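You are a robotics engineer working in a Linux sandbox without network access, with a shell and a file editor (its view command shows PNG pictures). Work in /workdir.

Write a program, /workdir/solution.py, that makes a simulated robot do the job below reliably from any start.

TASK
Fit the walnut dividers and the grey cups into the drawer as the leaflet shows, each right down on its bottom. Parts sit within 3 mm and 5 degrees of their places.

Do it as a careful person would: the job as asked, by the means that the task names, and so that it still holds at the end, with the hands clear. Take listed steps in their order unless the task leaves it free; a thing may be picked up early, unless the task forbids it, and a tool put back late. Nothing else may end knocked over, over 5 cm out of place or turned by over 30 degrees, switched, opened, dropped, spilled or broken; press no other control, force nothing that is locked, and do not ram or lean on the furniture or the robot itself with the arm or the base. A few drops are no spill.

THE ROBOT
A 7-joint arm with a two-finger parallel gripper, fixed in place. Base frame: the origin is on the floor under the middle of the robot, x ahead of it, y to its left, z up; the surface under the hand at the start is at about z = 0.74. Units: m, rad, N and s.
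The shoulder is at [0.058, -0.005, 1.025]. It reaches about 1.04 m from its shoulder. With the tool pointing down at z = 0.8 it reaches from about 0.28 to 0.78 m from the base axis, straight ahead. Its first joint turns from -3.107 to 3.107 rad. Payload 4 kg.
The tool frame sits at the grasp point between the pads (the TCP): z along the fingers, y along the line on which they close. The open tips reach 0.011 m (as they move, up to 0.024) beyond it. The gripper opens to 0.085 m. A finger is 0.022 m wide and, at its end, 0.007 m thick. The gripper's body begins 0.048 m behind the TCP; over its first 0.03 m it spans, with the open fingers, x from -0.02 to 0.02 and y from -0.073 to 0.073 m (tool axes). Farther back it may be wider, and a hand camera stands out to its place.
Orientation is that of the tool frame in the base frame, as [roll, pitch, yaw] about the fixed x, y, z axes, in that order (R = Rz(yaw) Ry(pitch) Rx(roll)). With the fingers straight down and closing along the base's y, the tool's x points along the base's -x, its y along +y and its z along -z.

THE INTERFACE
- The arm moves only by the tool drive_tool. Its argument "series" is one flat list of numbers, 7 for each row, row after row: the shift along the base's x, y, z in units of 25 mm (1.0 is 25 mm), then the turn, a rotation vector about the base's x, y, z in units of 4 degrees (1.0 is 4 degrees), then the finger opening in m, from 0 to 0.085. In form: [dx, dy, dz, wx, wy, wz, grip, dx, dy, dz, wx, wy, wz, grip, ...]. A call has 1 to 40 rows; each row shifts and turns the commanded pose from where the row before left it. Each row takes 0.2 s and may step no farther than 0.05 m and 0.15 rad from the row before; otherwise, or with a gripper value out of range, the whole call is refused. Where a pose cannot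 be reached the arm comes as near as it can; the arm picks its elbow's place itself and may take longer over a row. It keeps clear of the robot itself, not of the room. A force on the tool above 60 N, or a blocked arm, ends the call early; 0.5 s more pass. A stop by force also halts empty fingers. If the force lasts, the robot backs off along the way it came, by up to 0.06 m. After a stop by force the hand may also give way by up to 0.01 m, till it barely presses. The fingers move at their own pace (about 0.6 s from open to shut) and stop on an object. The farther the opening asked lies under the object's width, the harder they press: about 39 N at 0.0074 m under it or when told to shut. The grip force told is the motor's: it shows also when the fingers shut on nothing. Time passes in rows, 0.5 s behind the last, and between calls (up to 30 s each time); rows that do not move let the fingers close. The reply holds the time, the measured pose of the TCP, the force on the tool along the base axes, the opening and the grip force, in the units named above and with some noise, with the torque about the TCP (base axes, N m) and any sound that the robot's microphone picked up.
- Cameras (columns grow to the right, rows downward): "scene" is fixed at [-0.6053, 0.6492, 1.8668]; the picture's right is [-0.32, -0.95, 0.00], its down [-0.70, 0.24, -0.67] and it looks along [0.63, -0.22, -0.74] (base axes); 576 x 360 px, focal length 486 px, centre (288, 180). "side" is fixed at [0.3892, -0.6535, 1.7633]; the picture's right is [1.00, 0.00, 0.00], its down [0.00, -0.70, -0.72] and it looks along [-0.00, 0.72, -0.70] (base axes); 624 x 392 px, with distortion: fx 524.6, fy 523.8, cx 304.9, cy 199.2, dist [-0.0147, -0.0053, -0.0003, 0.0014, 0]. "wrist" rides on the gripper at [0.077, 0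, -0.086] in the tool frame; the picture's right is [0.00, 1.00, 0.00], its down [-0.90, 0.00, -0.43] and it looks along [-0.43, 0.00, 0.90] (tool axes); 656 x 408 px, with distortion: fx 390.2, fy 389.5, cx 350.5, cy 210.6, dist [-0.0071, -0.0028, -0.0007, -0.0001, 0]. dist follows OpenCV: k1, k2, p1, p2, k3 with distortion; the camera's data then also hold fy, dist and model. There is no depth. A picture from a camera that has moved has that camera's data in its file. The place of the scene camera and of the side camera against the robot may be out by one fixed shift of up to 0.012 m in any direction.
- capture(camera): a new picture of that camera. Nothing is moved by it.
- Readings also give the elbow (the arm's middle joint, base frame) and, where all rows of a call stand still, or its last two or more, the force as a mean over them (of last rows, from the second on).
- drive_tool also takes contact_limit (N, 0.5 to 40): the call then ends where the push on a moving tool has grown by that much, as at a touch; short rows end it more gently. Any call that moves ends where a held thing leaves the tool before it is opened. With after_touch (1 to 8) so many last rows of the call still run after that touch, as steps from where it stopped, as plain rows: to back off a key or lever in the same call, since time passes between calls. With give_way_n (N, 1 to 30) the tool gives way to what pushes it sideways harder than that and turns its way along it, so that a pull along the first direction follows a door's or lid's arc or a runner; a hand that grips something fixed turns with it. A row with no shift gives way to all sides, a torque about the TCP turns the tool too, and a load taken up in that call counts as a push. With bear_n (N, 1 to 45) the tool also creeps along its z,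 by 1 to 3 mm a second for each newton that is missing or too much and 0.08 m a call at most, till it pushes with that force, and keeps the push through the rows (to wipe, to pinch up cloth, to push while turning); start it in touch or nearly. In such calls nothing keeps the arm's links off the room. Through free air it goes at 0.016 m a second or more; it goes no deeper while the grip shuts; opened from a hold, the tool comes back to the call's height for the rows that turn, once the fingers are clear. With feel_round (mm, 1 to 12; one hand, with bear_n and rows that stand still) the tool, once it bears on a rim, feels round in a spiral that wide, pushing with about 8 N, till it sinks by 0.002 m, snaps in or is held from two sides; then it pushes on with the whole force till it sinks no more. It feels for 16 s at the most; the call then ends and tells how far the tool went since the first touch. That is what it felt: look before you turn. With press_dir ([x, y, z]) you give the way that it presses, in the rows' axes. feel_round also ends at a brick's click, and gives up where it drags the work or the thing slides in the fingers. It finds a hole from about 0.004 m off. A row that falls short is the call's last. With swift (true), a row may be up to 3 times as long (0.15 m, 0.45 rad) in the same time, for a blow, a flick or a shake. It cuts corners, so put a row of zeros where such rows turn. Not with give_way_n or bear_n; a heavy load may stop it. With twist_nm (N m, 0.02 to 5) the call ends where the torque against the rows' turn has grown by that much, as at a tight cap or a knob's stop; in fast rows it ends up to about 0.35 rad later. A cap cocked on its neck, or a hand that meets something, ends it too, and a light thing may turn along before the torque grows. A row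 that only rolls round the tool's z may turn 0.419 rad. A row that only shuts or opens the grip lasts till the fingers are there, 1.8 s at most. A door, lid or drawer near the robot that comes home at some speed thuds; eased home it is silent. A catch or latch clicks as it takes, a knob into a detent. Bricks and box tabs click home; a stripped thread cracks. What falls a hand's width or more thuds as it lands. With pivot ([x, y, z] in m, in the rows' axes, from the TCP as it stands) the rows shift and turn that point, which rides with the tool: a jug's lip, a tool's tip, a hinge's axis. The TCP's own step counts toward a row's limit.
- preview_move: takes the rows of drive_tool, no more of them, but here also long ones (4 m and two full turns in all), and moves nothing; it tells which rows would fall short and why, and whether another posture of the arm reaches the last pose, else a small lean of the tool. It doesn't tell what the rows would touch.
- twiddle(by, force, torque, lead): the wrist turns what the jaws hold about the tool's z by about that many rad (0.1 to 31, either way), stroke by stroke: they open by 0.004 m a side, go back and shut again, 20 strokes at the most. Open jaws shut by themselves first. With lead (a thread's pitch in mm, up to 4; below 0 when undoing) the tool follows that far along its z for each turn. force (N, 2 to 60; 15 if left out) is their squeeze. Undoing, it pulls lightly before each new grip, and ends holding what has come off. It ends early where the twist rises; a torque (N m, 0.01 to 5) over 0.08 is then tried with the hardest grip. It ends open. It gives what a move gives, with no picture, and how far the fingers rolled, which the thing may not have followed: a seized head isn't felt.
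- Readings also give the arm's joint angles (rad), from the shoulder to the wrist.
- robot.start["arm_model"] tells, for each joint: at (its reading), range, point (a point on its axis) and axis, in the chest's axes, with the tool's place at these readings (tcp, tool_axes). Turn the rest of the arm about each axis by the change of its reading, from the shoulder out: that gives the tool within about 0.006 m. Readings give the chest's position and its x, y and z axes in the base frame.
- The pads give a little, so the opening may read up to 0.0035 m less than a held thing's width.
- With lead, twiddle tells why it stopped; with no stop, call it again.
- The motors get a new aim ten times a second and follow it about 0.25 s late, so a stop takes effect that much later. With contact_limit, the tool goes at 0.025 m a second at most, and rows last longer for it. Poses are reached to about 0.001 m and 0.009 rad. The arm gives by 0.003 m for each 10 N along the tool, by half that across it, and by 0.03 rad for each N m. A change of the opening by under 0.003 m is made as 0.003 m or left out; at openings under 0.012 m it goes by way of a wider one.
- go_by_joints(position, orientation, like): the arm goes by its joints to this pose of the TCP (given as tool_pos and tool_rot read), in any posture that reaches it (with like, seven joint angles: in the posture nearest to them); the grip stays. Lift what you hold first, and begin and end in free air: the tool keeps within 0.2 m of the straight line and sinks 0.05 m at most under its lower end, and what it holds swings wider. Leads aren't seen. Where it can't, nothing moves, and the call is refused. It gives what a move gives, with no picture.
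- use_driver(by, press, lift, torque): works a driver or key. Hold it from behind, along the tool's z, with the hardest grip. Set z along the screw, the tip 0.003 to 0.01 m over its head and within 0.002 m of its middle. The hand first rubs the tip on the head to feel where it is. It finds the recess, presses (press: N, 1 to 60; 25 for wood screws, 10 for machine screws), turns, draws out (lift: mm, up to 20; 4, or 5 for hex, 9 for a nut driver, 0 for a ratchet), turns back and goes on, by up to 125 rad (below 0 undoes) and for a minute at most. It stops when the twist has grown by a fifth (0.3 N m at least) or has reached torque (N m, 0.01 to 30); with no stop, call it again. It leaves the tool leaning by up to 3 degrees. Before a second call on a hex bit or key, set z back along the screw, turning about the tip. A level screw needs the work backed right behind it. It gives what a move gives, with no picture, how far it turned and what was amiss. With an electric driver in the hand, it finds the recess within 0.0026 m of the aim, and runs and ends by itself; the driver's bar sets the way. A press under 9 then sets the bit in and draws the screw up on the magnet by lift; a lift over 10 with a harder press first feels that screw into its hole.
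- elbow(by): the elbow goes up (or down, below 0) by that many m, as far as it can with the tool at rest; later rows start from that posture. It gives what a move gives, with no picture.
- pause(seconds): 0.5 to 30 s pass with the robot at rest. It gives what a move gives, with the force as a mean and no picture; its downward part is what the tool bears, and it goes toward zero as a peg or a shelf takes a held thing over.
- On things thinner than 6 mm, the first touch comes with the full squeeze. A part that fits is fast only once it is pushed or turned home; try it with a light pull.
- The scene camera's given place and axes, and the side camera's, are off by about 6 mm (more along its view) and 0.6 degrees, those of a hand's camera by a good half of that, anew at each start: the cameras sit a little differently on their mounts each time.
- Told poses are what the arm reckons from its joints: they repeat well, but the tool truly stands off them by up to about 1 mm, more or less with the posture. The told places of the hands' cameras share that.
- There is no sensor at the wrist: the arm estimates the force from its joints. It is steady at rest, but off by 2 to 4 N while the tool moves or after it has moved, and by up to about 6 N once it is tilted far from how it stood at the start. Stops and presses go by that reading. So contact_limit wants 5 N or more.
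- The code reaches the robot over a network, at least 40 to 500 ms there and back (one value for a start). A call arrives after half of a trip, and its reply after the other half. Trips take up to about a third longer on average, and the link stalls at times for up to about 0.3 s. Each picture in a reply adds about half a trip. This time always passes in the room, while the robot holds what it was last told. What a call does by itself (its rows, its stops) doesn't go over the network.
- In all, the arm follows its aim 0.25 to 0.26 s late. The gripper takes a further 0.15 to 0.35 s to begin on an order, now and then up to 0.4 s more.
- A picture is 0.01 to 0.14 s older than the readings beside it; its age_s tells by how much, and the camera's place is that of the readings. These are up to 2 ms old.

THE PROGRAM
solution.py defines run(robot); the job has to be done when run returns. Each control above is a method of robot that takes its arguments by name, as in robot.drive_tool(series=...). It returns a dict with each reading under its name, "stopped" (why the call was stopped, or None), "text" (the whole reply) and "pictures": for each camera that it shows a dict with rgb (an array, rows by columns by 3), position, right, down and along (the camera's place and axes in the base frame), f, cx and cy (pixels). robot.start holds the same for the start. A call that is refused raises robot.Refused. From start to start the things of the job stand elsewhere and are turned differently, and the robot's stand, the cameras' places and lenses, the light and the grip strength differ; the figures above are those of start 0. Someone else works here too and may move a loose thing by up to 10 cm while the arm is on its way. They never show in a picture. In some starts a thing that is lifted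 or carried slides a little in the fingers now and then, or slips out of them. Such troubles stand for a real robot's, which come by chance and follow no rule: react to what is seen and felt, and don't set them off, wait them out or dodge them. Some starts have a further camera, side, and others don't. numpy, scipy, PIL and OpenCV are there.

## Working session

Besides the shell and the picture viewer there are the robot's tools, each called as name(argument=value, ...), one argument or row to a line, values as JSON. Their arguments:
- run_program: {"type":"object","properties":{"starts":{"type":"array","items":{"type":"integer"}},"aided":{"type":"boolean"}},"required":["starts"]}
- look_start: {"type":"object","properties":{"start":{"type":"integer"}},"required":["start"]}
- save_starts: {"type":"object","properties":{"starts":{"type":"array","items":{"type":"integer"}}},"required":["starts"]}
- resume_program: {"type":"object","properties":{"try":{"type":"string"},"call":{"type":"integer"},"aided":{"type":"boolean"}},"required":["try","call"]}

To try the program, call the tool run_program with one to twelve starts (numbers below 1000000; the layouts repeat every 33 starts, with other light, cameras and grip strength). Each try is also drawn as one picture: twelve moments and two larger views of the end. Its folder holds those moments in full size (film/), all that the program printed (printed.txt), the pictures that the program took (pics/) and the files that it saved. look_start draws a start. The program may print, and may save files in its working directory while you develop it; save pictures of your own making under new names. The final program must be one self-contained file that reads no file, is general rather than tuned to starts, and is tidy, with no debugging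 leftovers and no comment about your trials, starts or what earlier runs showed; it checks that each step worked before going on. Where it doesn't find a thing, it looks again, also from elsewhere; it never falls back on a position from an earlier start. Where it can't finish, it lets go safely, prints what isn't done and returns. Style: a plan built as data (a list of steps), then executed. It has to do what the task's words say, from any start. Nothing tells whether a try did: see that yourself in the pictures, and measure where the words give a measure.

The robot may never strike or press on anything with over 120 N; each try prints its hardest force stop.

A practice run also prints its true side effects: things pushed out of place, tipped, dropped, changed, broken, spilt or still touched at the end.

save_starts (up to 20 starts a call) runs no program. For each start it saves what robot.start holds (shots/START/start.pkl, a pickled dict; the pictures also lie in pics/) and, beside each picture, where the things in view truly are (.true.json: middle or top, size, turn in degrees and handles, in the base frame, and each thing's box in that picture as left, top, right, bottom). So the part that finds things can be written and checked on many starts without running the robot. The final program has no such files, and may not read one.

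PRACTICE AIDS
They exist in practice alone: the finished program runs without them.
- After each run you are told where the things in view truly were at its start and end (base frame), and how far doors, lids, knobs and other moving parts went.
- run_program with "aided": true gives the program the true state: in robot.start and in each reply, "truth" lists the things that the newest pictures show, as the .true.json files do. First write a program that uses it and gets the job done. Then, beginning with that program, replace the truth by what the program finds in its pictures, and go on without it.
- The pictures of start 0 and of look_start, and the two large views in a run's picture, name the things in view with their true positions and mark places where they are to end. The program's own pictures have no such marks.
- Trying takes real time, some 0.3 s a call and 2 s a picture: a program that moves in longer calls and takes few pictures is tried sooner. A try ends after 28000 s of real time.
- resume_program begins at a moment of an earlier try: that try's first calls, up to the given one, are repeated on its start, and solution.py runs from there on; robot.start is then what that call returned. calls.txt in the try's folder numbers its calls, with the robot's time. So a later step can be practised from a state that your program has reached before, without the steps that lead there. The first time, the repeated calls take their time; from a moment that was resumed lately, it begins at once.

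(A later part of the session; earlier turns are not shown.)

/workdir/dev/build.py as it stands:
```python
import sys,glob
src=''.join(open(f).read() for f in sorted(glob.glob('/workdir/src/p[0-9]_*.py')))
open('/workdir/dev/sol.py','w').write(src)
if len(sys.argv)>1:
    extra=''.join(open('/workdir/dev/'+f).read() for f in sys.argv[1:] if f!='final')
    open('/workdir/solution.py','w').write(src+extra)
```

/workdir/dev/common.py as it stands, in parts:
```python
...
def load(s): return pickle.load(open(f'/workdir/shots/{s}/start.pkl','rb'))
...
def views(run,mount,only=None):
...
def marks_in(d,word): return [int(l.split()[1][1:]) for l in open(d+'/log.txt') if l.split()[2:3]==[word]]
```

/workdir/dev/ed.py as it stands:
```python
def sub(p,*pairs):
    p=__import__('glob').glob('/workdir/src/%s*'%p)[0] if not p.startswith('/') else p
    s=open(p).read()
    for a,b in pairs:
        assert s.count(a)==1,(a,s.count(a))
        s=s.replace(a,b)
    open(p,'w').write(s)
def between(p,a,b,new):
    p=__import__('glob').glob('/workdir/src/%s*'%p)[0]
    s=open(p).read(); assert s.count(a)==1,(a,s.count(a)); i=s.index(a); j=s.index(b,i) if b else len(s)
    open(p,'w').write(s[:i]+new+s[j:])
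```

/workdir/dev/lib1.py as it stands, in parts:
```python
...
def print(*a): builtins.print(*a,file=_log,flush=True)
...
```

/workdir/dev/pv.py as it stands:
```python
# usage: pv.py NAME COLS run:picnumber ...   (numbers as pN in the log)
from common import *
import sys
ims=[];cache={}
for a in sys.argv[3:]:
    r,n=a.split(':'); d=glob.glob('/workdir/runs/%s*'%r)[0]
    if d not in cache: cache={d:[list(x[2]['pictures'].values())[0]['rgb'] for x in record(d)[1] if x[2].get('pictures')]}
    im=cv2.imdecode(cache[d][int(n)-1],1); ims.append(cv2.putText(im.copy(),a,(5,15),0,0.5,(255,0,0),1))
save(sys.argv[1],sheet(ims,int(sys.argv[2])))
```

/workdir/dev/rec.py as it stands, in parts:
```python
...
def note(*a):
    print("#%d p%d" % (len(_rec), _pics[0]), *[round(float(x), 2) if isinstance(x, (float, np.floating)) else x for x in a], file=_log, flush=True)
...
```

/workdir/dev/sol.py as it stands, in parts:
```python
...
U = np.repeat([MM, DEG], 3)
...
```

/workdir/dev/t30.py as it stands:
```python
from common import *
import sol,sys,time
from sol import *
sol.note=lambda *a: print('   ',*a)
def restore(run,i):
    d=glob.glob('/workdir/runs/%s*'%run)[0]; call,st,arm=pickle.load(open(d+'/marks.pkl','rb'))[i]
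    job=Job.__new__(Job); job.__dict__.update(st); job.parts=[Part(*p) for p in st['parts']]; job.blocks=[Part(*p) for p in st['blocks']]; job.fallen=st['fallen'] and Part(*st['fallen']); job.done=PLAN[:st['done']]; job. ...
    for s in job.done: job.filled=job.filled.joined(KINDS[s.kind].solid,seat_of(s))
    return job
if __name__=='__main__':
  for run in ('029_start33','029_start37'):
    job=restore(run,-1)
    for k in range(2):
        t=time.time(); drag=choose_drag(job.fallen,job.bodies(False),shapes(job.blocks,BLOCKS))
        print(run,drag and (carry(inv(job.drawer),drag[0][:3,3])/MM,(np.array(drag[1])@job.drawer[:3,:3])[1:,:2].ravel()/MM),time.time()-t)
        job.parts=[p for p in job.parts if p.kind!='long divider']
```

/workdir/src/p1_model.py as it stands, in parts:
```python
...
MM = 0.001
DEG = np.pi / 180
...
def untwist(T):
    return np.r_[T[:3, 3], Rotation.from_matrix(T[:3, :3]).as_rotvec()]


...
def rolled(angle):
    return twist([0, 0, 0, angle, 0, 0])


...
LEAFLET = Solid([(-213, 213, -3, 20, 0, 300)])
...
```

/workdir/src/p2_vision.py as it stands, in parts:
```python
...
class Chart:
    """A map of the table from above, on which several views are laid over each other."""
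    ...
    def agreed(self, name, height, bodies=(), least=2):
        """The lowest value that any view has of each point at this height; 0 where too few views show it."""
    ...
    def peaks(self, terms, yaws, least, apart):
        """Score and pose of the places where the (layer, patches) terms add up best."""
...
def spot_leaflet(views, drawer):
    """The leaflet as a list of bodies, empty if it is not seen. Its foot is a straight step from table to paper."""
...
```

```bash
cd /workdir/dev; python3 - <<'E'
from ed import sub
sub('p2',('''    chart = Chart(views, drawer, (-0.4, 0.4), (0.21, 0.39), 2 * MM)
    foot = [(1, [(-210, 210, 0, 6)]), (-1, [(-210, 210, -6, 0)])]
    found = chart.peaks([(chart.agreed("paper", 0, least=1), foot)], np.arange(-12, 12.1, 0.5) * DEG, 0.06, 1)
''','''    chart = Chart(views, drawer, (-0.4, 0.4), (0.23, 0.37), 2 * MM)
    paper, foot = chart.agreed("paper", 0, least=1), [(1, [(-210, 210, 0, 6)]), (-1, [(-210, 210, -6, 0)])]
    found = chart.peaks([(paper - np.percentile(paper, 75), foot)], np.arange(-12, 12.1, 0.5) * DEG, 0.1, 1)
'''))
sub('p4',('self.leaflet = spot_leaflet(views, self.drawer) or self.leaflet','self.leaflet = self.leaflet or spot_leaflet(views, self.drawer)'))
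E
python3 build.py; cat > t66.py <<'E'
from t30 import *
sol.note=lambda *a: out.extend(a[1]) if a[0]=='leaflet' else None
for d in sorted(sum((glob.glob('/workdir/runs/%s*'%a) for a in sys.argv[1:]),[])):
    M=pickle.load(open(d+'/marks.pkl','rb')); D=M[0][1]['drawer']; ps=marks_in(d,'survey')[:5]
    vs=views(d,M[0][2]['mount'],{p-k for p in ps for k in range(9)}); res=[]
    for p in ps:
        out=[]; spot_leaflet(vs[p-9:p],D); res.append('%.2f@%.0f,%.0f'%(out[0][0],*out[0][1][:2]) if out else '-')
    print(d.split('/')[-1],' '.join(res),flush=True)
E
export OMP_NUM_THREADS=1 OPENBLAS_NUM_THREADS=1; timeout 570 python3 t66.py 036 037 042 043 044 045 > a.out & timeout 570 python3 t66.py 038 039 041 > b.out; wait; cat a.out; cat b.out | cut -c5- | paste - - | column -t -s$'\t'
```

```text
036_start43 0.16@-190,368 0.11@-190,368 0.23@-54,302 0.23@-54,302 0.13@-190,368
036_start44 0.20@-84,292 0.13@-190,368 0.20@-78,292 0.18@-76,292 0.14@-190,368
036_start45 0.17@-20,296 0.17@-20,296 0.23@-20,296 0.21@-18,296 0.14@-190,368
036_start46 0.19@-190,368 0.19@-70,268 0.19@-74,268 0.17@-80,268 0.19@-4,260
036_start47 0.19@38,292 0.13@26,292 0.26@42,292 0.24@44,292 0.12@-190,368
036_start48 0.26@76,324 0.12@-190,368 0.24@76,324 0.21@74,324 0.13@-190,368
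037_start49 0.22@30,306 - 0.22@30,306 0.24@34,306 0.12@-190,368
037_start50 0.19@-82,290 0.21@-78,290 0.27@-88,290 0.27@-92,290 0.11@-190,368
037_start51 0.24@-8,310 0.12@-190,368 0.24@-8,310 0.22@2,308 0.13@-190,368
037_start52 0.16@20,302 0.11@-190,368 0.16@18,302 0.18@10,302 0.13@-190,368
037_start53 0.18@80,284 0.19@72,284 0.22@82,284 0.21@84,284 0.12@-190,368
037_start54 0.16@-190,368 0.12@-190,368 0.24@-14,304 0.22@-16,304 0.12@-190,368
042_start13 0.17@-82,270 0.25@-74,268 0.24@-80,268 0.23@-82,268 0.22@-70,268
042_start15 0.25@74,324 0.15@-190,368 0.26@78,322 0.22@78,322 0.14@-190,368
042_start19 0.18@14,304 0.10@-190,368 0.19@18,304 0.24@14,302 0.13@-190,368
042_start29 0.20@12,298 0.14@-190,368 0.23@10,298 0.21@8,298 0.12@-190,368
042_start4 0.18@70,286 0.21@78,286 0.21@66,286 0.18@60,286 -
042_start7 0.22@-14,282 0.24@-12,282 0.26@2,280 0.23@0,280 0.16@156,272
043_start24 0.25@-32,326 0.15@-190,368 0.27@-32,326
043_start25 0.21@-92,284 0.23@-76,282 0.23@-84,282 0.23@-86,282 0.14@-190,368
043_start27 0.25@-122,304 0.13@-190,368 0.24@-124,304 0.23@-124,302 0.14@-190,368
043_start29 0.20@10,298 0.13@-190,368 0.22@14,298 0.21@10,298 0.13@-190,368
044_start55 0.19@-24,274 0.18@-22,274 0.22@-14,274 0.21@-12,274 0.24@-16,274
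044_start56 0.23@-134,296 0.18@-112,294 0.23@-116,294 0.24@-120,294 0.11@-190,368
044_start57 0.24@-130,278 0.14@188,230 0.25@-128,278 0.25@-126,278 0.15@188,230
044_start58 0.18@-90,284 0.15@-34,278 0.21@-92,284 0.19@-86,282 0.14@-190,368
044_start61 0.20@62,304 0.10@-190,368 0.23@64,310 0.23@64,310 0.11@-148,230
044_start64 0.16@82,368 0.24@108,296 0.23@98,296 0.22@98,296 0.14@-190,368
045_start61 0.21@64,306 0.23@64,306 0.11@-140,230 0.23@64,306bash: column: command not found
```

```bash
cd /workdir/dev; python3 - <<'E'
from ed import sub,between
between('p2','''    chart = Chart(views, drawer, (-0.4, 0.4), (0.23''','''

def in_work_area(''','''    chart = Chart(views, drawer, (-0.4, 0.4), (0.2, 0.39), 2 * MM)
    foot = [(1, [(-210, 210, 0, 6)]), (-1, [(-210, 210, -6, 0)])]
    found = chart.peaks([(chart.agreed("paper", 0, least=1), foot)], np.arange(-12, 12.1, 0.5) * DEG, 0.1, 0.03)
    note("leaflet", [(score, untwist(inv(drawer) @ T)[[0, 1, 5]] / U[[0, 1, 5]]) for score, T in found if (inv(drawer) @ T)[1, 3] > 0.25][:1])
    return [(LEAFLET, T @ rolled(-28 * DEG)) for _, T in found if (inv(drawer) @ T)[1, 3] > 0.25][:1]
''')
E
python3 build.py; export OMP_NUM_THREADS=1 OPENBLAS_NUM_THREADS=1; timeout 570 python3 t66.py 036 037 042 043 044 045 > a.out & timeout 570 python3 t66.py 038 039 041 > b.out; wait; cat a.out b.out | cut -c1-3,10- | paste - -
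```

```text
03643 0.16@-52,302 - 0.23@-54,302 0.23@-54,302 -	03644 0.20@-84,292 0.12@-182,288 0.20@-78,292 0.18@-76,292 -
03645 0.17@-20,296 0.17@-20,296 0.23@-20,296 0.21@-18,296 -	03646 0.18@-72,268 0.19@-70,268 0.19@-74,268 0.17@-80,268 0.19@-4,260
03647 0.19@38,292 0.13@26,292 0.26@42,292 0.24@44,292 -	03648 0.26@76,324 - 0.24@76,324 0.21@74,324 -
03749 0.22@30,306 - 0.22@30,306 0.24@34,306 -	03750 0.19@-82,290 0.21@-78,290 0.27@-88,290 0.27@-92,290 -
03751 0.24@-8,310 - 0.24@-8,310 0.22@2,308 -	03752 0.16@20,302 - 0.16@18,302 0.18@10,302 -
03753 0.18@80,284 0.19@72,284 0.22@82,284 0.21@84,284 0.12@-114,272	03754 0.15@-16,304 - 0.24@-14,304 0.22@-16,304 -
04213 0.17@-82,270 0.25@-74,268 0.24@-80,268 0.23@-82,268 0.22@-70,268	04215 0.25@74,324 - 0.26@78,322 0.22@78,322 -
04219 0.18@14,304 - 0.19@18,304 0.24@14,302 -	04229 0.20@12,298 0.12@198,282 0.23@10,298 0.21@8,298 -
0424 0.18@70,286 0.21@78,286 0.21@66,286 0.18@60,286 -	0427 0.22@-14,282 0.24@-12,282 0.26@2,280 0.23@0,280 0.16@156,272
04324 0.25@-32,326 - 0.27@-32,326	04325 0.21@-92,284 0.23@-76,282 0.23@-84,282 0.23@-86,282 0.12@104,262
04327 0.25@-122,304 - 0.24@-124,304 0.23@-124,302 -	04329 0.20@10,298 0.10@186,284 0.22@14,298 0.21@10,298 -
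04455 0.19@-24,274 0.18@-22,274 0.22@-14,274 0.21@-12,274 0.24@-16,274	04456 0.23@-134,296 0.18@-112,294 0.23@-116,294 0.24@-120,294 -
04457 0.24@-130,278 - 0.25@-128,278 0.25@-126,278 -	04458 0.18@-90,284 0.15@-34,278 0.21@-92,284 0.19@-86,282 0.13@84,264
04461 0.20@62,304 - 0.23@64,310 0.23@64,310 -	04464 0.13@96,298 0.24@108,296 0.23@98,296 0.22@98,296 -
04561 0.21@64,306 0.23@64,306 - 0.23@64,306	038156 0.21@-34,326
038157 0.21@-88,284	038158 0.22@-104,288
038159 0.23@-122,304 -	038160 0.20@64,304
038161 0.21@14,298 0.11@214,282 0.21@10,298	038162 0.19@-76,298
038163 0.12@138,290 0.22@80,286 0.23@82,286 0.22@82,286 -	038164 0.30@-56,312
038165 0.21@116,318	038166 0.17@78,338 0.23@108,268
038167 0.23@-62,312 -	039201 0.24@126,316
039204 0.19@28,294	039207 0.16@-38,298 -
039210 0.15@-20,296	039213 0.25@78,324 -
039216 0.24@-6,310	039219 0.15@-18,304
039222 0.23@-28,326	039225 0.27@-122,304
039228 0.18@-66,296	039229 0.14@82,290
039230 0.29@-58,312	041335 0.25@-32,300
041347 0.19@-84,290	041432 0.24@126,316
041435 0.20@22,296	041438 0.17@-28,300
041441 0.14@-20,296	041444 0.25@74,324
041447 0.23@-8,310	041450 0.15@-16,304
041453 0.24@-32,326 -	
```

```bash
cd /workdir/dev; grep " survey \|TROUBLE\| drawer 0.* \[ *[0-9][0-9][0-9]\." ../runs/038_start166/log.txt | cut -c1-110; p=($(grep " survey " ../runs/038_start166/log.txt | awk '{print substr($2,2)}')); python3 pv.py lf 2 038_start166:$((p[0]-4)) 038_start166:$((p[0]-3)) 038_start166:$((p[1]-4)) 038_start166:$((p[1]-3))
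```

```text
#5 p2 drawer 0.9 [ 430.32  293.71  741.46   -6.13   -1.73 -791.01]
#37 p15 survey 13 4 [('cu', -302, -123), ('cu', -467, 195), ('cu', -444, 49), ('lo', -17, 220), ('lo', -19, 18
#47 p18    drawer 0.93 [-0.25  0.02 -0.4  -0.08  0.03 -0.01] ends [100.58 101.25] 
#70 p22    drawer 0.91 [ 0.1  -0.48 -0.4   0.06 -0.05  0.04] ends [102.06 102.51] 
#90 p26    drawer 0.82 [-0.34  0.37 -0.67  0.02 -0.03  0.02] ends [100.05  99.01] 
#187 p44 TROUBLE the arm was stopped on its way: stopped in row 10: the held thing left the tool; the commande
#191 p45 drawer 0.91 [ 430.66  296.81  739.81   -1.29   -0.49 -786.39]
#211 p54 survey 5 4 [('cu', -302, -123), ('cu', -468, 193), ('cu', -443, 49), ('sh', 369, 115), ('sh', 413, 10
```

View /workdir/v/lf.png

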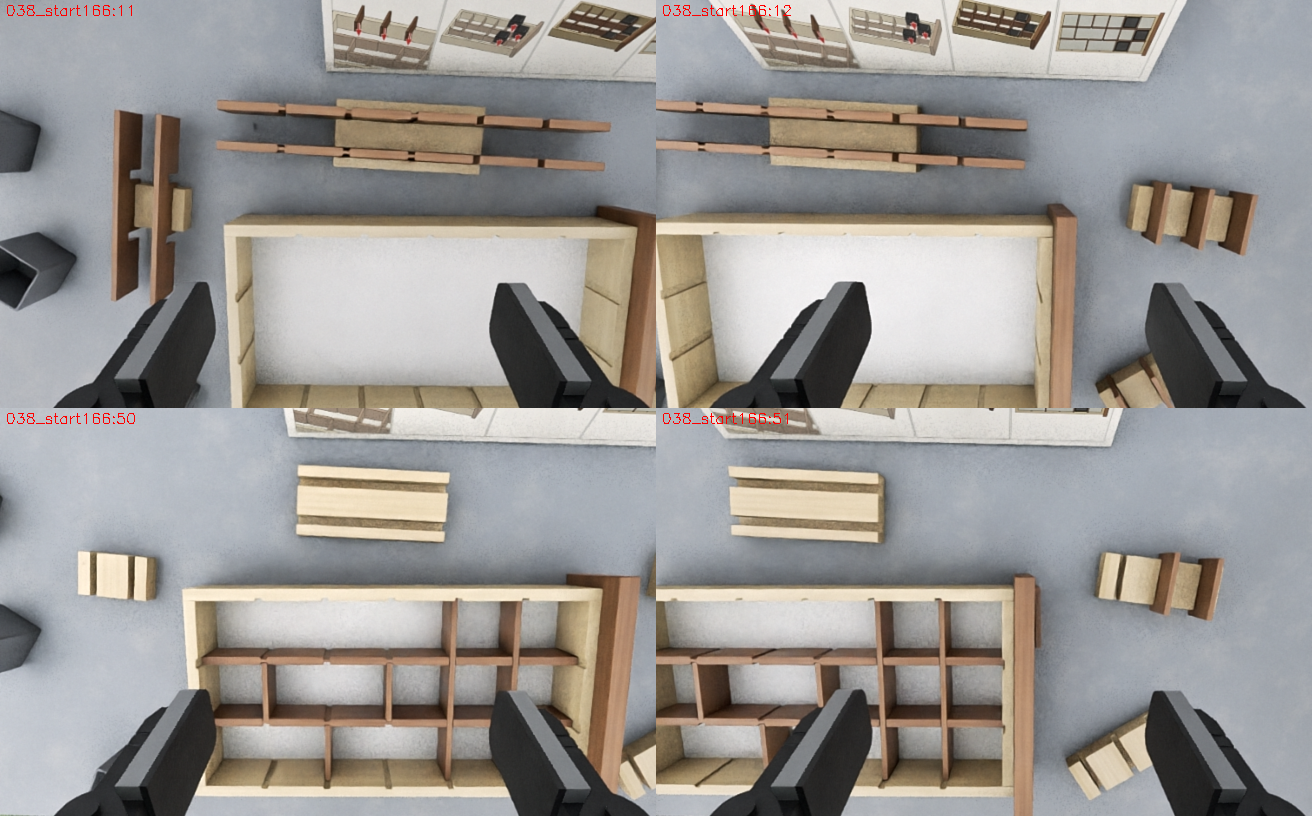

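```bash
cd /workdir; ls; wc -l src/*.py; cat src/p4_job.py
```

```text
__pycache__
dev
pics
runs
shots
solution.py
src
src_024
src_026
src_028
src_031
src_032
src_038b
src_039
src_040
src_041
src_043
start0
v
  279 src/p1_model.py
  457 src/p2_vision.py
  184 src/p3_arm.py
  834 src/p4_job.py
 1754 total


# -------------------------------------------------------------------------- choosing a grasp

# grip: the tool's pose in the part's frame; goal: the part's next pose; spare: how far over the goal it is let go
Grasp = namedtuple("Grasp", "cost part grip goal spare", defaults=[0.0])


def seat_of(step, turn=0):
    return pose(step.x * MM, step.y * MM, FLOOR, (step.turn + turn) * DEG)


def width_of(kind, grip):
    return abs(grip[:3, 1]) @ np.ptp(KINDS[kind].solid.bounds, axis=1)


def jaws(part, grip):
    """The openings for going round a part, holding it and letting it go."""
    width = width_of(part.kind, grip)
    if width < 0.02:
        scooping = abs((part.pose @ grip)[2, 1]) > 0.9
        return 40 * MM if scooping else width + 8 * MM, 0.0, width + 8 * MM
    return tuple(width + np.array((14, -3, 6) if part.kind == "cup" else (10, -8, 6)) * MM)


def descent(across):
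    """The steepest way down for fingers that close along this line."""
    way = across * across[2] - (0, 0, 1)
    return way / norm(way)


def has_room(tool, openings, bodies, margin=2.5 * MM):
    """Whether the hand keeps clear of the bodies. Its tips may come very near to what is under them."""
    return all(gap(carry(raised(tool, 2 * MM), hand_points(opening)), bodies) > margin for opening in openings)


def apart_from(bodies, part, catalogue=KINDS):
    return [(solid, T) for solid, T in bodies
            if solid is not catalogue[part.kind].solid or norm(T[:3, 3] - part.pose[:3, 3]) > 10 * MM]


def grip_on(kind, side, tilt, bite):
    """The tool's pose in the part's frame, with the camera toward one side and tilted up on it."""
    tips = KINDS[kind].solid.bounds[2, 1] - bite * MM + 11 * MM * abs(np.sin(tilt))
    at_tips = pose(z=tips, yaw=side * DEG) @ pitched(-tilt) @ FINGERS_DOWN
    return at_tips @ pose(z=-tip_reach(width_of(kind, at_tips)))


def seating_grasps(step, part, drawer):
    """Grasps by the faces that take a standing part to its place. The fingers cannot follow a cup into its cell."""
    kind = KINDS[step.kind]
    for own in (0, 90) if step.kind == "cup" else (0,):
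        turned = part._replace(pose=part.pose @ pose(yaw=own * DEG))
        for side, tilt, bite in lattice((0, 180), np.arange(-20, 51, 2) * DEG, kind.bites):
            grip = grip_on(step.kind, side, tilt, bite)
            cost = abs(tilt) + max(0, -tilt) + 0.2 * DEG * (25 - bite) ** 1.5
            spare = (bite - 12) * MM if step.kind == "cup" else 0.0
            for turn in kind.turns:
                seat = drawer @ seat_of(step, turn)
                if stretch(raised(seat @ grip, spare + 0.1)) < 0.724:
                    yield Grasp(cost, turned, grip, seat, spare)


def loose_grips(part, bodies, tilts=range(-50, 71, 5)):
    """Cost and grip for the ways to take a part from above, however it lies, each as deep as there is room for."""
    solid, others = KINDS[part.kind].solid, apart_from(bodies, part)
    alongs = (0, -12, 12, -45, 45) if solid.size[0] > 0.1 else (0, -12, 12)
    for axis, side in lattice((0, 1, 2), (1, -1)):
        across, width = side * part.pose[:3, axis], solid.size[axis]
        if width > 0.07 or abs(across[2]) > 0.75:
            continue
        down, top = descent(across), np.eye(4)
        top[:3] = np.c_[np.cross(across, down), across, down, solid.surface(part.pose, down)]
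        for tilt, along in lattice(tilts, alongs) * (DEG, MM):
            for depth in np.array([24, 18, 14, 11, 9, 8, 7, 6, 5, 4]) * MM:
                tips = top @ pose(along, 0, depth - 11 * MM * abs(np.sin(tilt))) @ pitched(tilt)
                tool = tips @ pose(z=-tip_reach(width))
                grip = inv(part.pose) @ tool
                if has_room(tool, [width], others) and has_room(tool, jaws(part, grip)[:1], bodies):
                    yield 2 * abs(across[2]) + abs(along) / 0.03 + 6 * MM / depth, part, grip
                    break


def on_the_front(kind, y):
    """A divider's pose in the drawer's frame when it lies flat on the walnut front, its top edge jutting inward."""
    x, z = BOARD.bounds[0, 0] + 4 * MM + PLATE / 2, FRONT + KINDS[kind].solid.size[1] / 2
    return pose(x, y, z, -np.pi / 2) @ rolled(np.pi / 2)


def scooping_grips(part, drawer):
    """Grips by the faces on a divider that lies on the front. The lower finger tips it up as they shut."""
    off = inv(drawer @ on_the_front(part.kind, 0)) @ part.pose
    if off[2, 2] > 0.99 and norm(off[1:3, 3]) < 5 * MM:
        tipped = part._replace(pose=about(drawer @ pose(BOARD.bounds[0, 1], 0, FRONT), pitched(22 * DEG)) @ part.pose)
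        for side, tilt in lattice((0, 180), (0, 20 * DEG, 40 * DEG)):
            yield tilt, tipped, grip_on(part.kind, side, tilt, 17)


def free_spots(drawer, bodies):
    """The three handiest places on the table that have room for a cup."""
    spots = [drawer @ pose(x, y) for x, y in lattice(np.arange(-0.44, 0.45, 0.055), np.arange(-0.08, 0.21, 0.055))]
    spots = [pose(*T[:3, 3], azimuth(T)) for T in spots if gap(carry(T, [(0, 0, 0.08)]), bodies) > 0.079]
    return sorted(spots, key=lambda T: abs(norm(T[:2, 3] - SHOULDER[:2]) - 0.53) + 0.1 * abs(azimuth(T)))[:3]


def righting_grasps(part, places, drawer, bodies):
    """Grasps that stand a part up in one of the places.

    At a higher cost they only bring it to where it can be taken better: a divider flat on the front,
    a cup on its side with its mouth neither toward the robot nor away from it.
    """
    solid, others = KINDS[part.kind].solid, apart_from(bodies, part)
    turns = solid.turnings({"cup": "O", "short divider": "D2"}.get(part.kind, "C2"))
    turns = [turn for turn in turns if part.kind != "cup" or turn[2, 2] + abs(turn[1, 2]) > 0.5]
    goals, scoops = [(0.0, place) for place in places], list(scooping_grips(part, drawer))
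    if part.kind != "cup" and not scoops:
        goals += [(4 - 5 * y, drawer @ on_the_front(part.kind, y)) for y in (0.04, 0, -0.04)]
    goals = [(cost + 4 * (abs(turn[2, 2]) < 0.5), goal @ turn) for cost, goal in goals for turn in turns
             if gap(carry(raised(goal, 3 * MM), solid.rim), others) > 0.3 * MM]

    def stoop(tool):
        """The cost of the tool's lean. The wrist keeps clear of the robot, and of what lies beyond the work area."""
        wrist = carry(tool, WRIST)
        x, y, _ = carry(inv(drawer), wrist)
        allowed = norm((wrist - SHOULDER)[:2]) > 0.27 and abs(x) < 0.63 and y < 0.3 and tool[2, 2] < -0.3
        return 2 + 2 * tool[2, 2] + 20 * max(0, azimuth(pose(*wrist)) - 85 * DEG) ** 2 if allowed else np.inf

    for cost, taken, grip in [*loose_grips(part, bodies), *scoops]:
        cost += stoop(taken.pose @ grip)
        for extra, goal in goals:
            if abs((goal @ grip)[2, 1]) < 0.1 and cost + stoop(goal @ grip) < np.inf:
                yield Grasp(cost + extra + stoop(goal @ grip), taken, grip, goal)


def strain(tool):
    """The cost of a pose to the arm. It may lean a little to make up for a lack of reach."""
    short = max(0, stretch(raised(tool, 20 * MM)) - 0.724)
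    if short > 25 * MM or stretch(tool) < 0.3:
        return np.inf
    bend, spin = wrist_angles(tool)
    turn = max(abs(spin), abs(roll(tool)))
    if bend > 110 * DEG or turn > 165 * DEG:
        return np.inf
    return short / MM * 3 * DEG + 0.03 * turn + 5 * max(0, turn - 150 * DEG)


def choose_grasp(grasps, bodies):
    """The easiest of the grasps that have reach and room at both ends of the way, or None."""
    options = []
    for grasp in grasps:
        taking, leaving = grasp.part.pose @ grasp.grip, raised(grasp.goal @ grasp.grip, grasp.spare)
        cost = grasp.cost + strain(taking) + strain(leaving) + 0.2 * stretch(taking)
        if cost < np.inf:
            options.append((cost, grasp, taking, leaving))
    for _, grasp, taking, leaving in sorted(options, key=lambda option: option[0]):
        (wide, _, free), width = jaws(grasp.part, grasp.grip), width_of(grasp.part.kind, grasp.grip)
        others = apart_from(bodies, grasp.part)
        if has_room(leaving, (free, width), others, 1.5 * MM) and has_room(taking, [wide], others):
            return grasp
    return None


def fingertips_on(solid, T, bodies):
    """The poses in which the shut hand has room to press on the middle of a body, the steepest first."""
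    tools = [pose(yaw=yaw_of(T) + turn) @ pitched(tilt) @ FINGERS_DOWN
             for turn, tilt in lattice((0, 90, 180, 270), np.arange(-40, 41, 10)) * DEG]
    tools = [pose(*solid.surface(T, tool[:3, 2])) @ tool @ pose(z=-tip_reach(0) - 11 * MM * abs(tool[2, 0]))
             for tool in tools]
    tools = [tool for tool in tools if has_room(tool, [0], bodies)]
    return sorted(tools, key=lambda tool: strain(tool) + 20 * tool[2, 2])


def free_to_shift(tools, shifts, bodies):
    """The first of the poses from which the shut hand can make these shifts, or None."""
    return next((tool for tool in tools if all(
        strain(T) < np.inf and has_room(T, [0], bodies) for T in (pose(*shift) @ tool for shift in shifts))), None)


def choose_drag(part, bodies, blocks):
    """The tool's pose and its shifts that draw a divider to where the fingers have room round it, or None.

    An empty block in the way is shoved ahead by the divider, which then comes back a little.
    """
    solid, firm = KINDS[part.kind].solid, apart_from(bodies, part)
    tools, middle = fingertips_on(solid, part.pose, firm + blocks), carry(part.pose, solid.middle)
    core = carry(raised(part.pose, 3 * MM), np.clip(solid.rim, *(solid.bounds + (3 * MM, -3 * MM)).T))
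    core = np.array([middle] + [point for point in core if gap(point[None], firm) > MM])
    level = max(TABLE_Z, carry(part.pose, solid.rim)[:, 2].min()) + solid.size[1] / 2
    flat = pose(*middle[:2], level, yaw_of(part.pose)) @ rolled(np.pi / 2) @ pose(*-solid.middle)
    outline, face = carry(raised(flat, 2 * MM), solid.rim), part.pose[:3, 1] * np.sign(part.pose[2, 1])

    def free_run(points, way, others):
        return next((s for s in np.arange(4, 160, 4) * MM if gap(points + s * way, others) == 0), 0.16)

    options = []
    for turn in np.arange(0, 360, 22.5) * DEG:
        way = pose(yaw=yaw_of(flat) + turn)[:3, 0]
        if tools and way @ face < 0.75:             # the fingers cannot pull a steep face toward themselves
            runs = [free_run(outline, way, [block]) if way @ (block[1][:3, 3] - middle) > 0 else 1 for block in blocks]
            distances = np.arange(8 * MM, free_run(core, way, firm) - 4 * MM, 8 * MM)
            for distance, beyond in lattice(distances, (0, 17 * MM)):
                shoves = np.maximum(0, distance + beyond + 3 * MM - np.array(runs))
                options.append((distance + beyond + 4 * sum(shoves), way, distance, beyond, shoves))
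    for _, way, distance, beyond, shoves in sorted(options, key=lambda option: option[0])[:300]:
        after = firm + [(block, pose(*s * way) @ T) for (block, T), s in zip(blocks, shoves)]
        moved = part._replace(pose=pose(*(distance - 3 * MM) * way) @ flat)
        if any(strain(moved.pose @ grip) < np.inf for _, _, grip in loose_grips(moved, after, [0])):
            shifts = [0 * way, (distance + beyond + 5 * MM) * way] + [(distance - 4 * MM) * way] * int(beyond > 0)
            tool = free_to_shift(tools, shifts, firm)
            if tool is not None:
                return tool, shifts
    return None


# ------------------------------------------------------------------------ a part in the hand

class Load:
    """A part in the fingers. It may slide down in them, and it swivels easily about their tips."""

    SLIDES = (0.3, 1.5, 8, 0.1, 0.3, 0.4), [pose(z=-depth * MM) for depth in (0, 4, 8, 12, 16)]
    SHIFTS = (8, 1.5, 0.5, 0.1, 0.3, 0.4), [pose(along * MM) for along in (0, -4, 4, -8, 8, -12, 12)]
    SWIVELS = (0.3, 1, 0.3, 0.1, 8, 0.4), [pitched(angle * DEG) for angle in (0, -4, 4, -8, 8)]

    def __init__(self, grasp, held, home):
        self.grasp, self.home, self.kind = grasp, home, grasp.part.kind
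        self.solid = KINDS[self.kind].solid
        self.half = self.solid.bounds[0, 1]
        self.held = self.seen = held        # in the tool frame: as reckoned, and as the last picture had it
        self.slid = 0.0

    def tips(self):
        return pose(*carry(inv(self.seen), (0, 0, 0.02)))

    def moved(self, T, change):
        return T @ about(self.tips(), change)

    def compare(self, view, motions, others=()):
        """Which of these motions since the last picture fits this one best: its match, and its shift and turn."""
        (doubt, starts), guess, pivot = motions, view.tool @ self.seen, self.tips()
        fits = [fit([view], self.solid, guess, doubt, others, (7, 5, 3, 2, 2), self.moved(guess, start), pivot)
                for start in starts]
        found = max(fits, key=lambda f: f.match + 0.05 * (f is fits[0]))
        return found.match, untwist(inv(guess @ pivot) @ found.pose @ pivot)

    def slide(self, depth):
        self.slid += depth
        self.held = self.held @ pose(z=-depth)

    def check(self, view):
        """Takes in a slide or a grasp off centre. Tells how far beside the middle of the fingers the part appears."""
        (match, change), (rival, shift) = (self.compare(view, m) for m in (self.SLIDES, self.SHIFTS))
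        along = shift[0] * (rival > match + 0.1)
        if along:
            self.held, self.seen, self.home = (T @ pose(along) for T in (self.held, self.seen, self.home))
            match, change = self.compare(view, self.SLIDES)
        note("   hand", match, change / U, "SHIFT %.1f" % (along / MM) if along else "")
        if match < 0.75 * KINDS[self.kind].match or change[2] > 4 * MM or abs(along) > 6 * MM:
            raise Trouble(f"the {self.kind} does not sit in the fingers as it was taken")
        self.held = self.moved(self.held, pose(yaw=change[5]))
        if change[2] < -3 * MM:
            self.slide(-change[2] - 0.7 * MM)
        self.seen = self.moved(self.seen, twist(change))
        aside = self.seen[1, 3] - self.held[1, 3]
        self.seen = pose(y=-aside) @ self.seen
        return aside

    def settle(self, view):
        """Takes in how the part has moved since a grasp of any sort."""
        _, across, ahead = self.grasp.grip[:3, :3].T
        if width_of(self.kind, self.grasp.grip) < 0.02 and ahead[2] < -0.5:
            depth = -self.compare(view, self.SLIDES)[1][2]
            return self.slide(depth * (depth > 3 * MM))
        starts = [twist(np.r_[ahead * depth * MM, across * angle * DEG])
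                  for depth, angle in lattice((0, 6, 12), (0, -10, 10))]
        match, change = self.compare(view, ((3, 3, 3, 5, 5, 5), starts))
        note("   settle", match, change / U)
        if match > 0.6:
< truncated lines 303-565 >
...lf.leaflet = self.leaflet or spot_leaflet(views, self.drawer)
        if self.doubted:
            self.forget(self.doubted)
        self.doubted = None
        note("survey", len(self.parts), len(self.blocks), [(p.kind[:2], *(carry(inv(self.drawer), p.pose[:3, 3])[:2] / MM).round().astype(int).tolist()) for p in self.parts])
        return views

    def forget(self, part):
        self.parts = [p for p in self.parts if p.kind != part.kind or norm(difference(p.pose, part.pose)[:2]) > 0.015]

    def remember(self, kind, T):
        """Takes a part for standing or for fallen, by its pose. A short divider may stand either way up."""
        if kind == "short divider":
            T = max(T @ KINDS[kind].solid.turnings("D2"), key=lambda way: way[2, 2])
        if T[2, 2] > 0.998:
            self.parts.append(Part(kind, levelled(T, T[2, 3])))
        else:
            self.fallen = Part(kind, T)

    def spot_fallen(self, views, kind, hint=None):
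        self.fallen = None
        known = self.parts + [Part(step.kind, self.drawer @ seat_of(step)) for step in self.done]
        alike = shapes(part for part in known if (part.kind == "cup") == (kind == "cup")) + [(BOARD, self.drawer)]
        found = spot_fallen(views, self.drawer, kind, self.bodies(), alike, hint)
        self.fallen = found and Part(kind, found.pose)
        return found

    def take_stock(self, kind):
        """Looks where everything is now, and for a fallen part if one of this kind is missing."""
        self.arm.grip, self.fallen = WIDE_OPEN, None
        views = [self.find_drawer()[0]] + self.survey()
        if sum(part.kind == kind for part in self.parts) < self.wanted(kind):
            self.spot_fallen(views + [self.look_at(self.drawer, *point, 0.40) for point in OUTSKIRTS], kind)

    def refit(self, views, block):
        others = apart_from(self.bodies(), block, BLOCKS)
        found = search(views, BLOCKS[block.kind].solid, block.pose, (5, 5, 0.3, 0.1, 0.1, 3), others)
        note("  refit", found.match, found.count, untwist(inv(block.pose) @ found.pose)[[0, 1, 5]] / U[[0, 1, 5]])
        return block._replace(pose=found.pose) if found.match > 0.7 and found.count > 150 else block

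    def locate_fallen(self):
        """Looks at the fallen part from three sides, and again if it was not where these looks were aimed."""
        kind, solid = self.fallen.kind, KINDS[self.fallen.kind].solid
        self.arm.grip = WIDE_OPEN
        for _ in range(3):
            middle, views = carry(self.fallen.pose, solid.middle), []
            for aside, ahead in np.array([(-20, 12), (20, 12), (0, -20)]) * (1.5 if kind == "cup" else 1) * DEG:
                like = self.drawer @ rolled(ahead) @ pitched(aside) @ pose(yaw=np.pi / 2) @ pitched(-STRAIGHT_DOWN)
                viewpoint = self.arm.viewpoint(middle, 0.23 + solid.size[0] / 2, like @ FINGERS_DOWN, 4 * DEG)
                views.append(self.arm.look_from(viewpoint))
            found = self.spot_fallen(views, kind, self.fallen.pose)
            if not found:
                break
            note("LOCATED", kind, found.match, true_part(found.pose, solid.middle))
            rests = gap(carry(found.pose, solid.rim), apart_from(self.bodies(), self.fallen)) < 0.01
            aimed_at = norm(carry(found.pose, solid.middle) - middle) < 0.04
            if rests and aimed_at and found.match > KINDS[kind].match + 0.06:
                self.blocks, self.fallen = [self.refit(views, block) for block in self.blocks], None
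                return self.remember(kind, found.pose)
        self.fallen = None
        raise Trouble(f"the fallen {kind} cannot be made out")

    def sight(self, grasp):
        """Looks at a standing part from close by. Gives the grasp on the part as it stands now."""
        arm, part, kind = self.arm, grasp.part, KINDS[grasp.part.kind]
        tool, half = part.pose @ grasp.grip, kind.solid.bounds[0, 1]
        end = carry(part.pose, [half * grasp.grip[0, 0], 0, kind.solid.bounds[2, 1]])
        arm.grip = WIDE_OPEN
        views = []
        if half > 0.05:
            aslant = part.pose @ rolled(-18 * DEG * np.sign(carry(inv(part.pose), SHOULDER)[1])) @ grasp.grip
            views.append(arm.look_from(arm.viewpoint(carry(part.pose, [0, 0, PLATE]), 0.15 + 1.4 * half, aslant, 0)))
        views.append(arm.look_from(arm.viewpoint(end, 0.14 + 0.7 * half, tool, 11 * DEG)))
        others = apart_from(self.bodies(), part)
        found = search(views, kind.solid, part.pose, (5, 5, 0.3, 0.1, 0.1, 4), others, 4 * MM)
        note("PICK", part.kind, "tilt", np.degrees(np.arccos(np.clip(-tool[2, 2], -1, 1))), "roll", roll(tool) / DEG, "seen", found.match, found.count, untwist(inv(part.pose) @ found.pose) / U, true_part(found.pose))
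        if found.match < kind.match or part.kind == "cup" and hollowness(views, found.pose) < 1.2:
            self.doubted = part
            raise Trouble(f"the {part.kind} does not stand as it seemed to")
        if part.kind != "cup" and not self.fresh and corner_tone(views, kind.solid, found.pose, others) < 0.1:
            raise Trouble(f"the {part.kind} has been moved")
        return grasp._replace(part=part._replace(pose=found.pose))

    def pick(self, grasp, height=0.0):
        """Comes to a part at this height, takes it and lifts it clear."""
        arm, part = self.arm, grasp.part
        tool = part.pose @ grasp.grip
        off = lambda shift: within_reach(pose(*shift) @ tool, carry(tool, [0, 0, 0.02]) + shift, 0.73)
        arm.grip, tight, _ = jaws(part, grasp.grip)
        arm.travel(off(-36 * MM * descent(tool[:3, 1])), height)
        if not arm.line(off(np.zeros(3)), 5 * MM, contact_limit=10) and norm(difference(tool, arm.tool)[:3]) > 2 * MM:
            raise Trouble(f"the fingers met something beside the {part.kind}")
        arm.set_grip(tight)
        if arm.squeeze < 10 and tight:
            arm.set_grip(tight - 3.5 * MM)
        note("shut", arm.opening / MM, difference(tool, arm.tool) / U, arm.force, arm.squeeze)
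        if abs(arm.opening - width_of(part.kind, grasp.grip)) > 3.5 * MM:
            raise Trouble(f"the fingers did not close on the {part.kind}")

        # The fingers square the part and bring it to their middle; the rest of their error stays.
        held = inv(grasp.grip @ twist(untwist(inv(tool) @ arm.tool) * (1, 0, 1, 0, 1, 0)))
        home = arm.tool @ held
        self.load = Load(grasp, held, levelled(home, home[2, 3]) if part.pose[2, 2] > 0.999 else home)
        self.forget(part)
        if not arm.drive([off(np.array([0, 0, rise * MM])) for rise in (2, 5, 10, 16, 24, 36, 50, 60)]):
            raise Trouble(f"the {part.kind} did not come up: {arm.stopped}")

    def holds(self):
        if self.load is None or self.arm.squeeze < 5:
            return False
        return self.arm.opening > width_of(self.load.kind, self.load.grasp.grip) - 4 * MM

    def let_go(self):
        """Opens the fingers a little and draws them up."""
        self.arm.set_grip(min(self.arm.opening + 7 * MM, WIDE_OPEN))
        self.load = None
        self.arm.line(raised(self.arm.aim, 0.06))

    def put_down(self, goal):
        """Stands the part in hand in a slot or on the table, or lays it down."""
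        arm, load, upright = self.arm, self.load, abs(goal[2, 2]) > 0.999

        def over(height, across=0):
            place = raised(goal @ pose(y=across * MM), height)
            return within_reach(place @ inv(load.held), carry(place, load.solid.middle), 0.73)

        arm.set_elbow(goal)
        arm.travel(over(45 * MM), CARRY + load.half * abs((arm.tool @ load.held)[2, 0]))
        load.settle(arm.look())
        arm.anchor()
        for across in (0, 1, -1, 2, -2, 3, -3, 4, -4, 5, -5, 0) if upright and load.kind != "cup" else [0]:
            arm.glide(arm.rows_to(over(24 * MM, across), 0.01))
            arm.line(over(-7 * MM, across), 2 * MM, contact_limit=GENTLE)
            height = (arm.tool @ load.held - goal)[2, 3]
            note("put down", across, height / MM, load.slid / MM, arm.force)
            if height < 9 * MM:
                break
        self.remember(load.kind, goal)
        self.let_go()

    def drag(self, tool, shifts):
        """Presses the shut fingers on a thing and draws it over the table."""
        arm = self.arm
        arm.grip = 0.0
        arm.travel(tool @ pose(z=-35 * MM), CARRY)
        if not arm.line(tool @ pose(z=12 * MM), 3 * MM, contact_limit=GENTLE):
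            for step in np.diff(shifts, axis=0):
                arm.drive([arm.aim] * 2 + arm.rows_to(pose(*step) @ arm.aim, 3 * MM), bear_n=10)
                arm.aim = arm.aim @ pose(z=(inv(arm.aim) @ arm.tool)[2, 3])
        arm.line(arm.aim @ pose(z=-0.06), 0.01)

    def stand_up(self, step):
        """Makes a move toward standing the fallen part up. Tells whether there was a way."""
        self.locate_fallen()
        if not self.fallen:
            return True
        grasp = self.grasp_for_righting(step, self.fallen)
        if grasp:
            self.pick(grasp, CARRY)
            self.fallen = None
            self.put_down(grasp.goal)
            return True
        drag = step.kind != "cup" and choose_drag(self.fallen, self.bodies(blocks=False), shapes(self.blocks, BLOCKS))
        note("DRAG", drag and (carry(inv(self.drawer), drag[0][:3, 3]) / MM, (np.array(drag[1]) @ self.drawer[:3, :3])[1:, :2].ravel() / MM))
        if drag:
            self.first_blocks = self.first_blocks or self.blocks
            self.drag(*drag)
            self.take_stock(step.kind)
        return bool(drag)

    def take(self, step):
        """Picks a part for the step. One that has fallen, or has no room for the hand, is first stood up elsewhere."""
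        for _ in range(7):
            if self.fallen and self.stand_up(step):
                continue
            among = [part for part in self.parts if part.kind == step.kind]
            grasp = self.grasp_for_seating(step, among, self.bodies())
            if grasp:
                return self.pick(self.sight(grasp))
            grasp = next(filter(None, (self.grasp_for_righting(step, part) for part in among)), None)
            if not grasp:
                break
            self.pick(self.sight(grasp))
            self.put_down(grasp.goal)
        raise Trouble(f"no {step.kind} can be taken")

    def press_home(self, step):
        """Presses on a part in its place. The height of the touch tells whether it is right down."""
        arm, (_, half), _, (_, top) = self.arm, *KINDS[step.kind].solid.bounds
        arm.grip, turn = 0.047 if step.kind == "cup" else 0.0, heading(arm.aim)
        for along, force in PRESSES:
            spot = carry(self.drawer @ seat_of(step), [along * half * (half > 0.05), 0, top])
            touch = pose(*spot, turn) @ FINGERS_DOWN @ pose(z=-tip_reach(arm.grip))
            clear = raised(touch, max(0.035, arm.aim[2, 3] - touch[2, 3]))
            arm.travel(clear)
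            rows = arm.rows_to(raised(touch, 4 * MM), 4 * MM) + [raised(touch, h * MM) for h in range(3, -6, -1)]
            met = not arm.drive(rows, contact_limit=force)
            height = arm.tool[2, 3] - touch[2, 3]
            note("  PRESS", along, met, height / MM, arm.force, true_part(self.drawer @ seat_of(step)))
            arm.line(clear, 0.015)
            if height < -3 * MM:
                break
            if not along and height < 2.8 * MM:
                return
        raise Trouble(f"the {step.kind} is not right down in its place")

    def put_back(self):
        self.arm.line(raised(self.arm.aim, np.clip(CARRY - self.arm.aim[2, 3], 0, 0.08)), 6 * MM)
        self.put_down(self.load.home)

    def recover(self, kind):
        """Puts back what is still in hand and looks at the drawer, or else looks where everything is now."""
        if self.holds():
            self.put_back()
            self.arm.grip = WIDE_OPEN
            self.find_drawer()
        else:
            self.let_go()
            self.take_stock(kind)

    def fell_in_place(self, step):
        """Whether the part that was lost is the right way up in its place."""
        if self.fallen is None:
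            return False
        solid, off = KINDS[step.kind].solid, inv(self.drawer @ seat_of(step)) @ self.fallen.pose
        upright = off[2, 2] > 0.9 or step.kind == "short divider"
        return upright and norm(carry(off, solid.middle) - solid.middle) < 4 * MM

    def fit_part(self, step):
        self.tried, self.fresh = [], False
        for attempt in range(10):
            try:
                if attempt:
                    self.recover(step.kind)
                if self.fell_in_place(step):
                    self.fallen = None
                else:
                    self.take(step)
                    Insertion(self, step).run()
                    self.let_go()
                self.press_home(step)
            except (Trouble, self.robot.Refused) as trouble:
                note("TROUBLE", str(trouble)[:100])
                continue
            self.filled = self.filled.joined(KINDS[step.kind].solid, seat_of(step))
            self.done.append(step)
            return
        raise Trouble(f"the {step.kind} could not be fitted")

    def tidy(self):
        """Draws back the blocks that were shoved aside."""
        for _ in range(4):
            ways = [(block, min(((first.pose - block.pose)[:3, 3] for first in self.first_blocks), key=norm, default=0))
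                    for block in self.blocks]
            block, shift = max(ways, key=lambda way: norm(way[1]), default=(None, 0))
            if norm(shift) < 0.03:
                return
            shifts = [0 * shift, shift]
            bodies = self.bodies(blocks=False)
            tool = free_to_shift(fingertips_on(BLOCKS[block.kind].solid, block.pose, bodies), shifts, bodies)
            note("TIDY", block.kind, shift / MM, tool is not None)
            if tool is None or norm(shift) > 0.1:
                break
            self.drag(tool, shifts)
            self.arm.grip = WIDE_OPEN
            self.survey()
        raise Trouble("a block is not back in its place")

    def withdraw(self):
        """Stands what is still in hand back in its place, and lifts the hand clear."""
        with suppress(Trouble, self.robot.Refused):
            if self.holds():
                self.put_back()
        with suppress(Trouble, self.robot.Refused):
            self.let_go()
            self.arm.travel(raised(self.arm.aim, max(0, 1.0 - self.arm.aim[2, 3])))


U = np.repeat([MM, DEG], 3)


def run(robot):
    job = Job(robot)
    try:
        job.calibrate()
        job.survey()
        for step in PLAN:
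            mark(job)
            job.fit_part(step)
        job.tidy()
    except (Trouble, robot.Refused) as trouble:
        print(f"Stopped: {trouble}.")
    job.withdraw()
    for step in PLAN[len(job.done):]:
        print(f"Not done: the {step.kind} of panel {step.panel}, at x {step.x} mm, y {step.y} mm in the drawer.")
```

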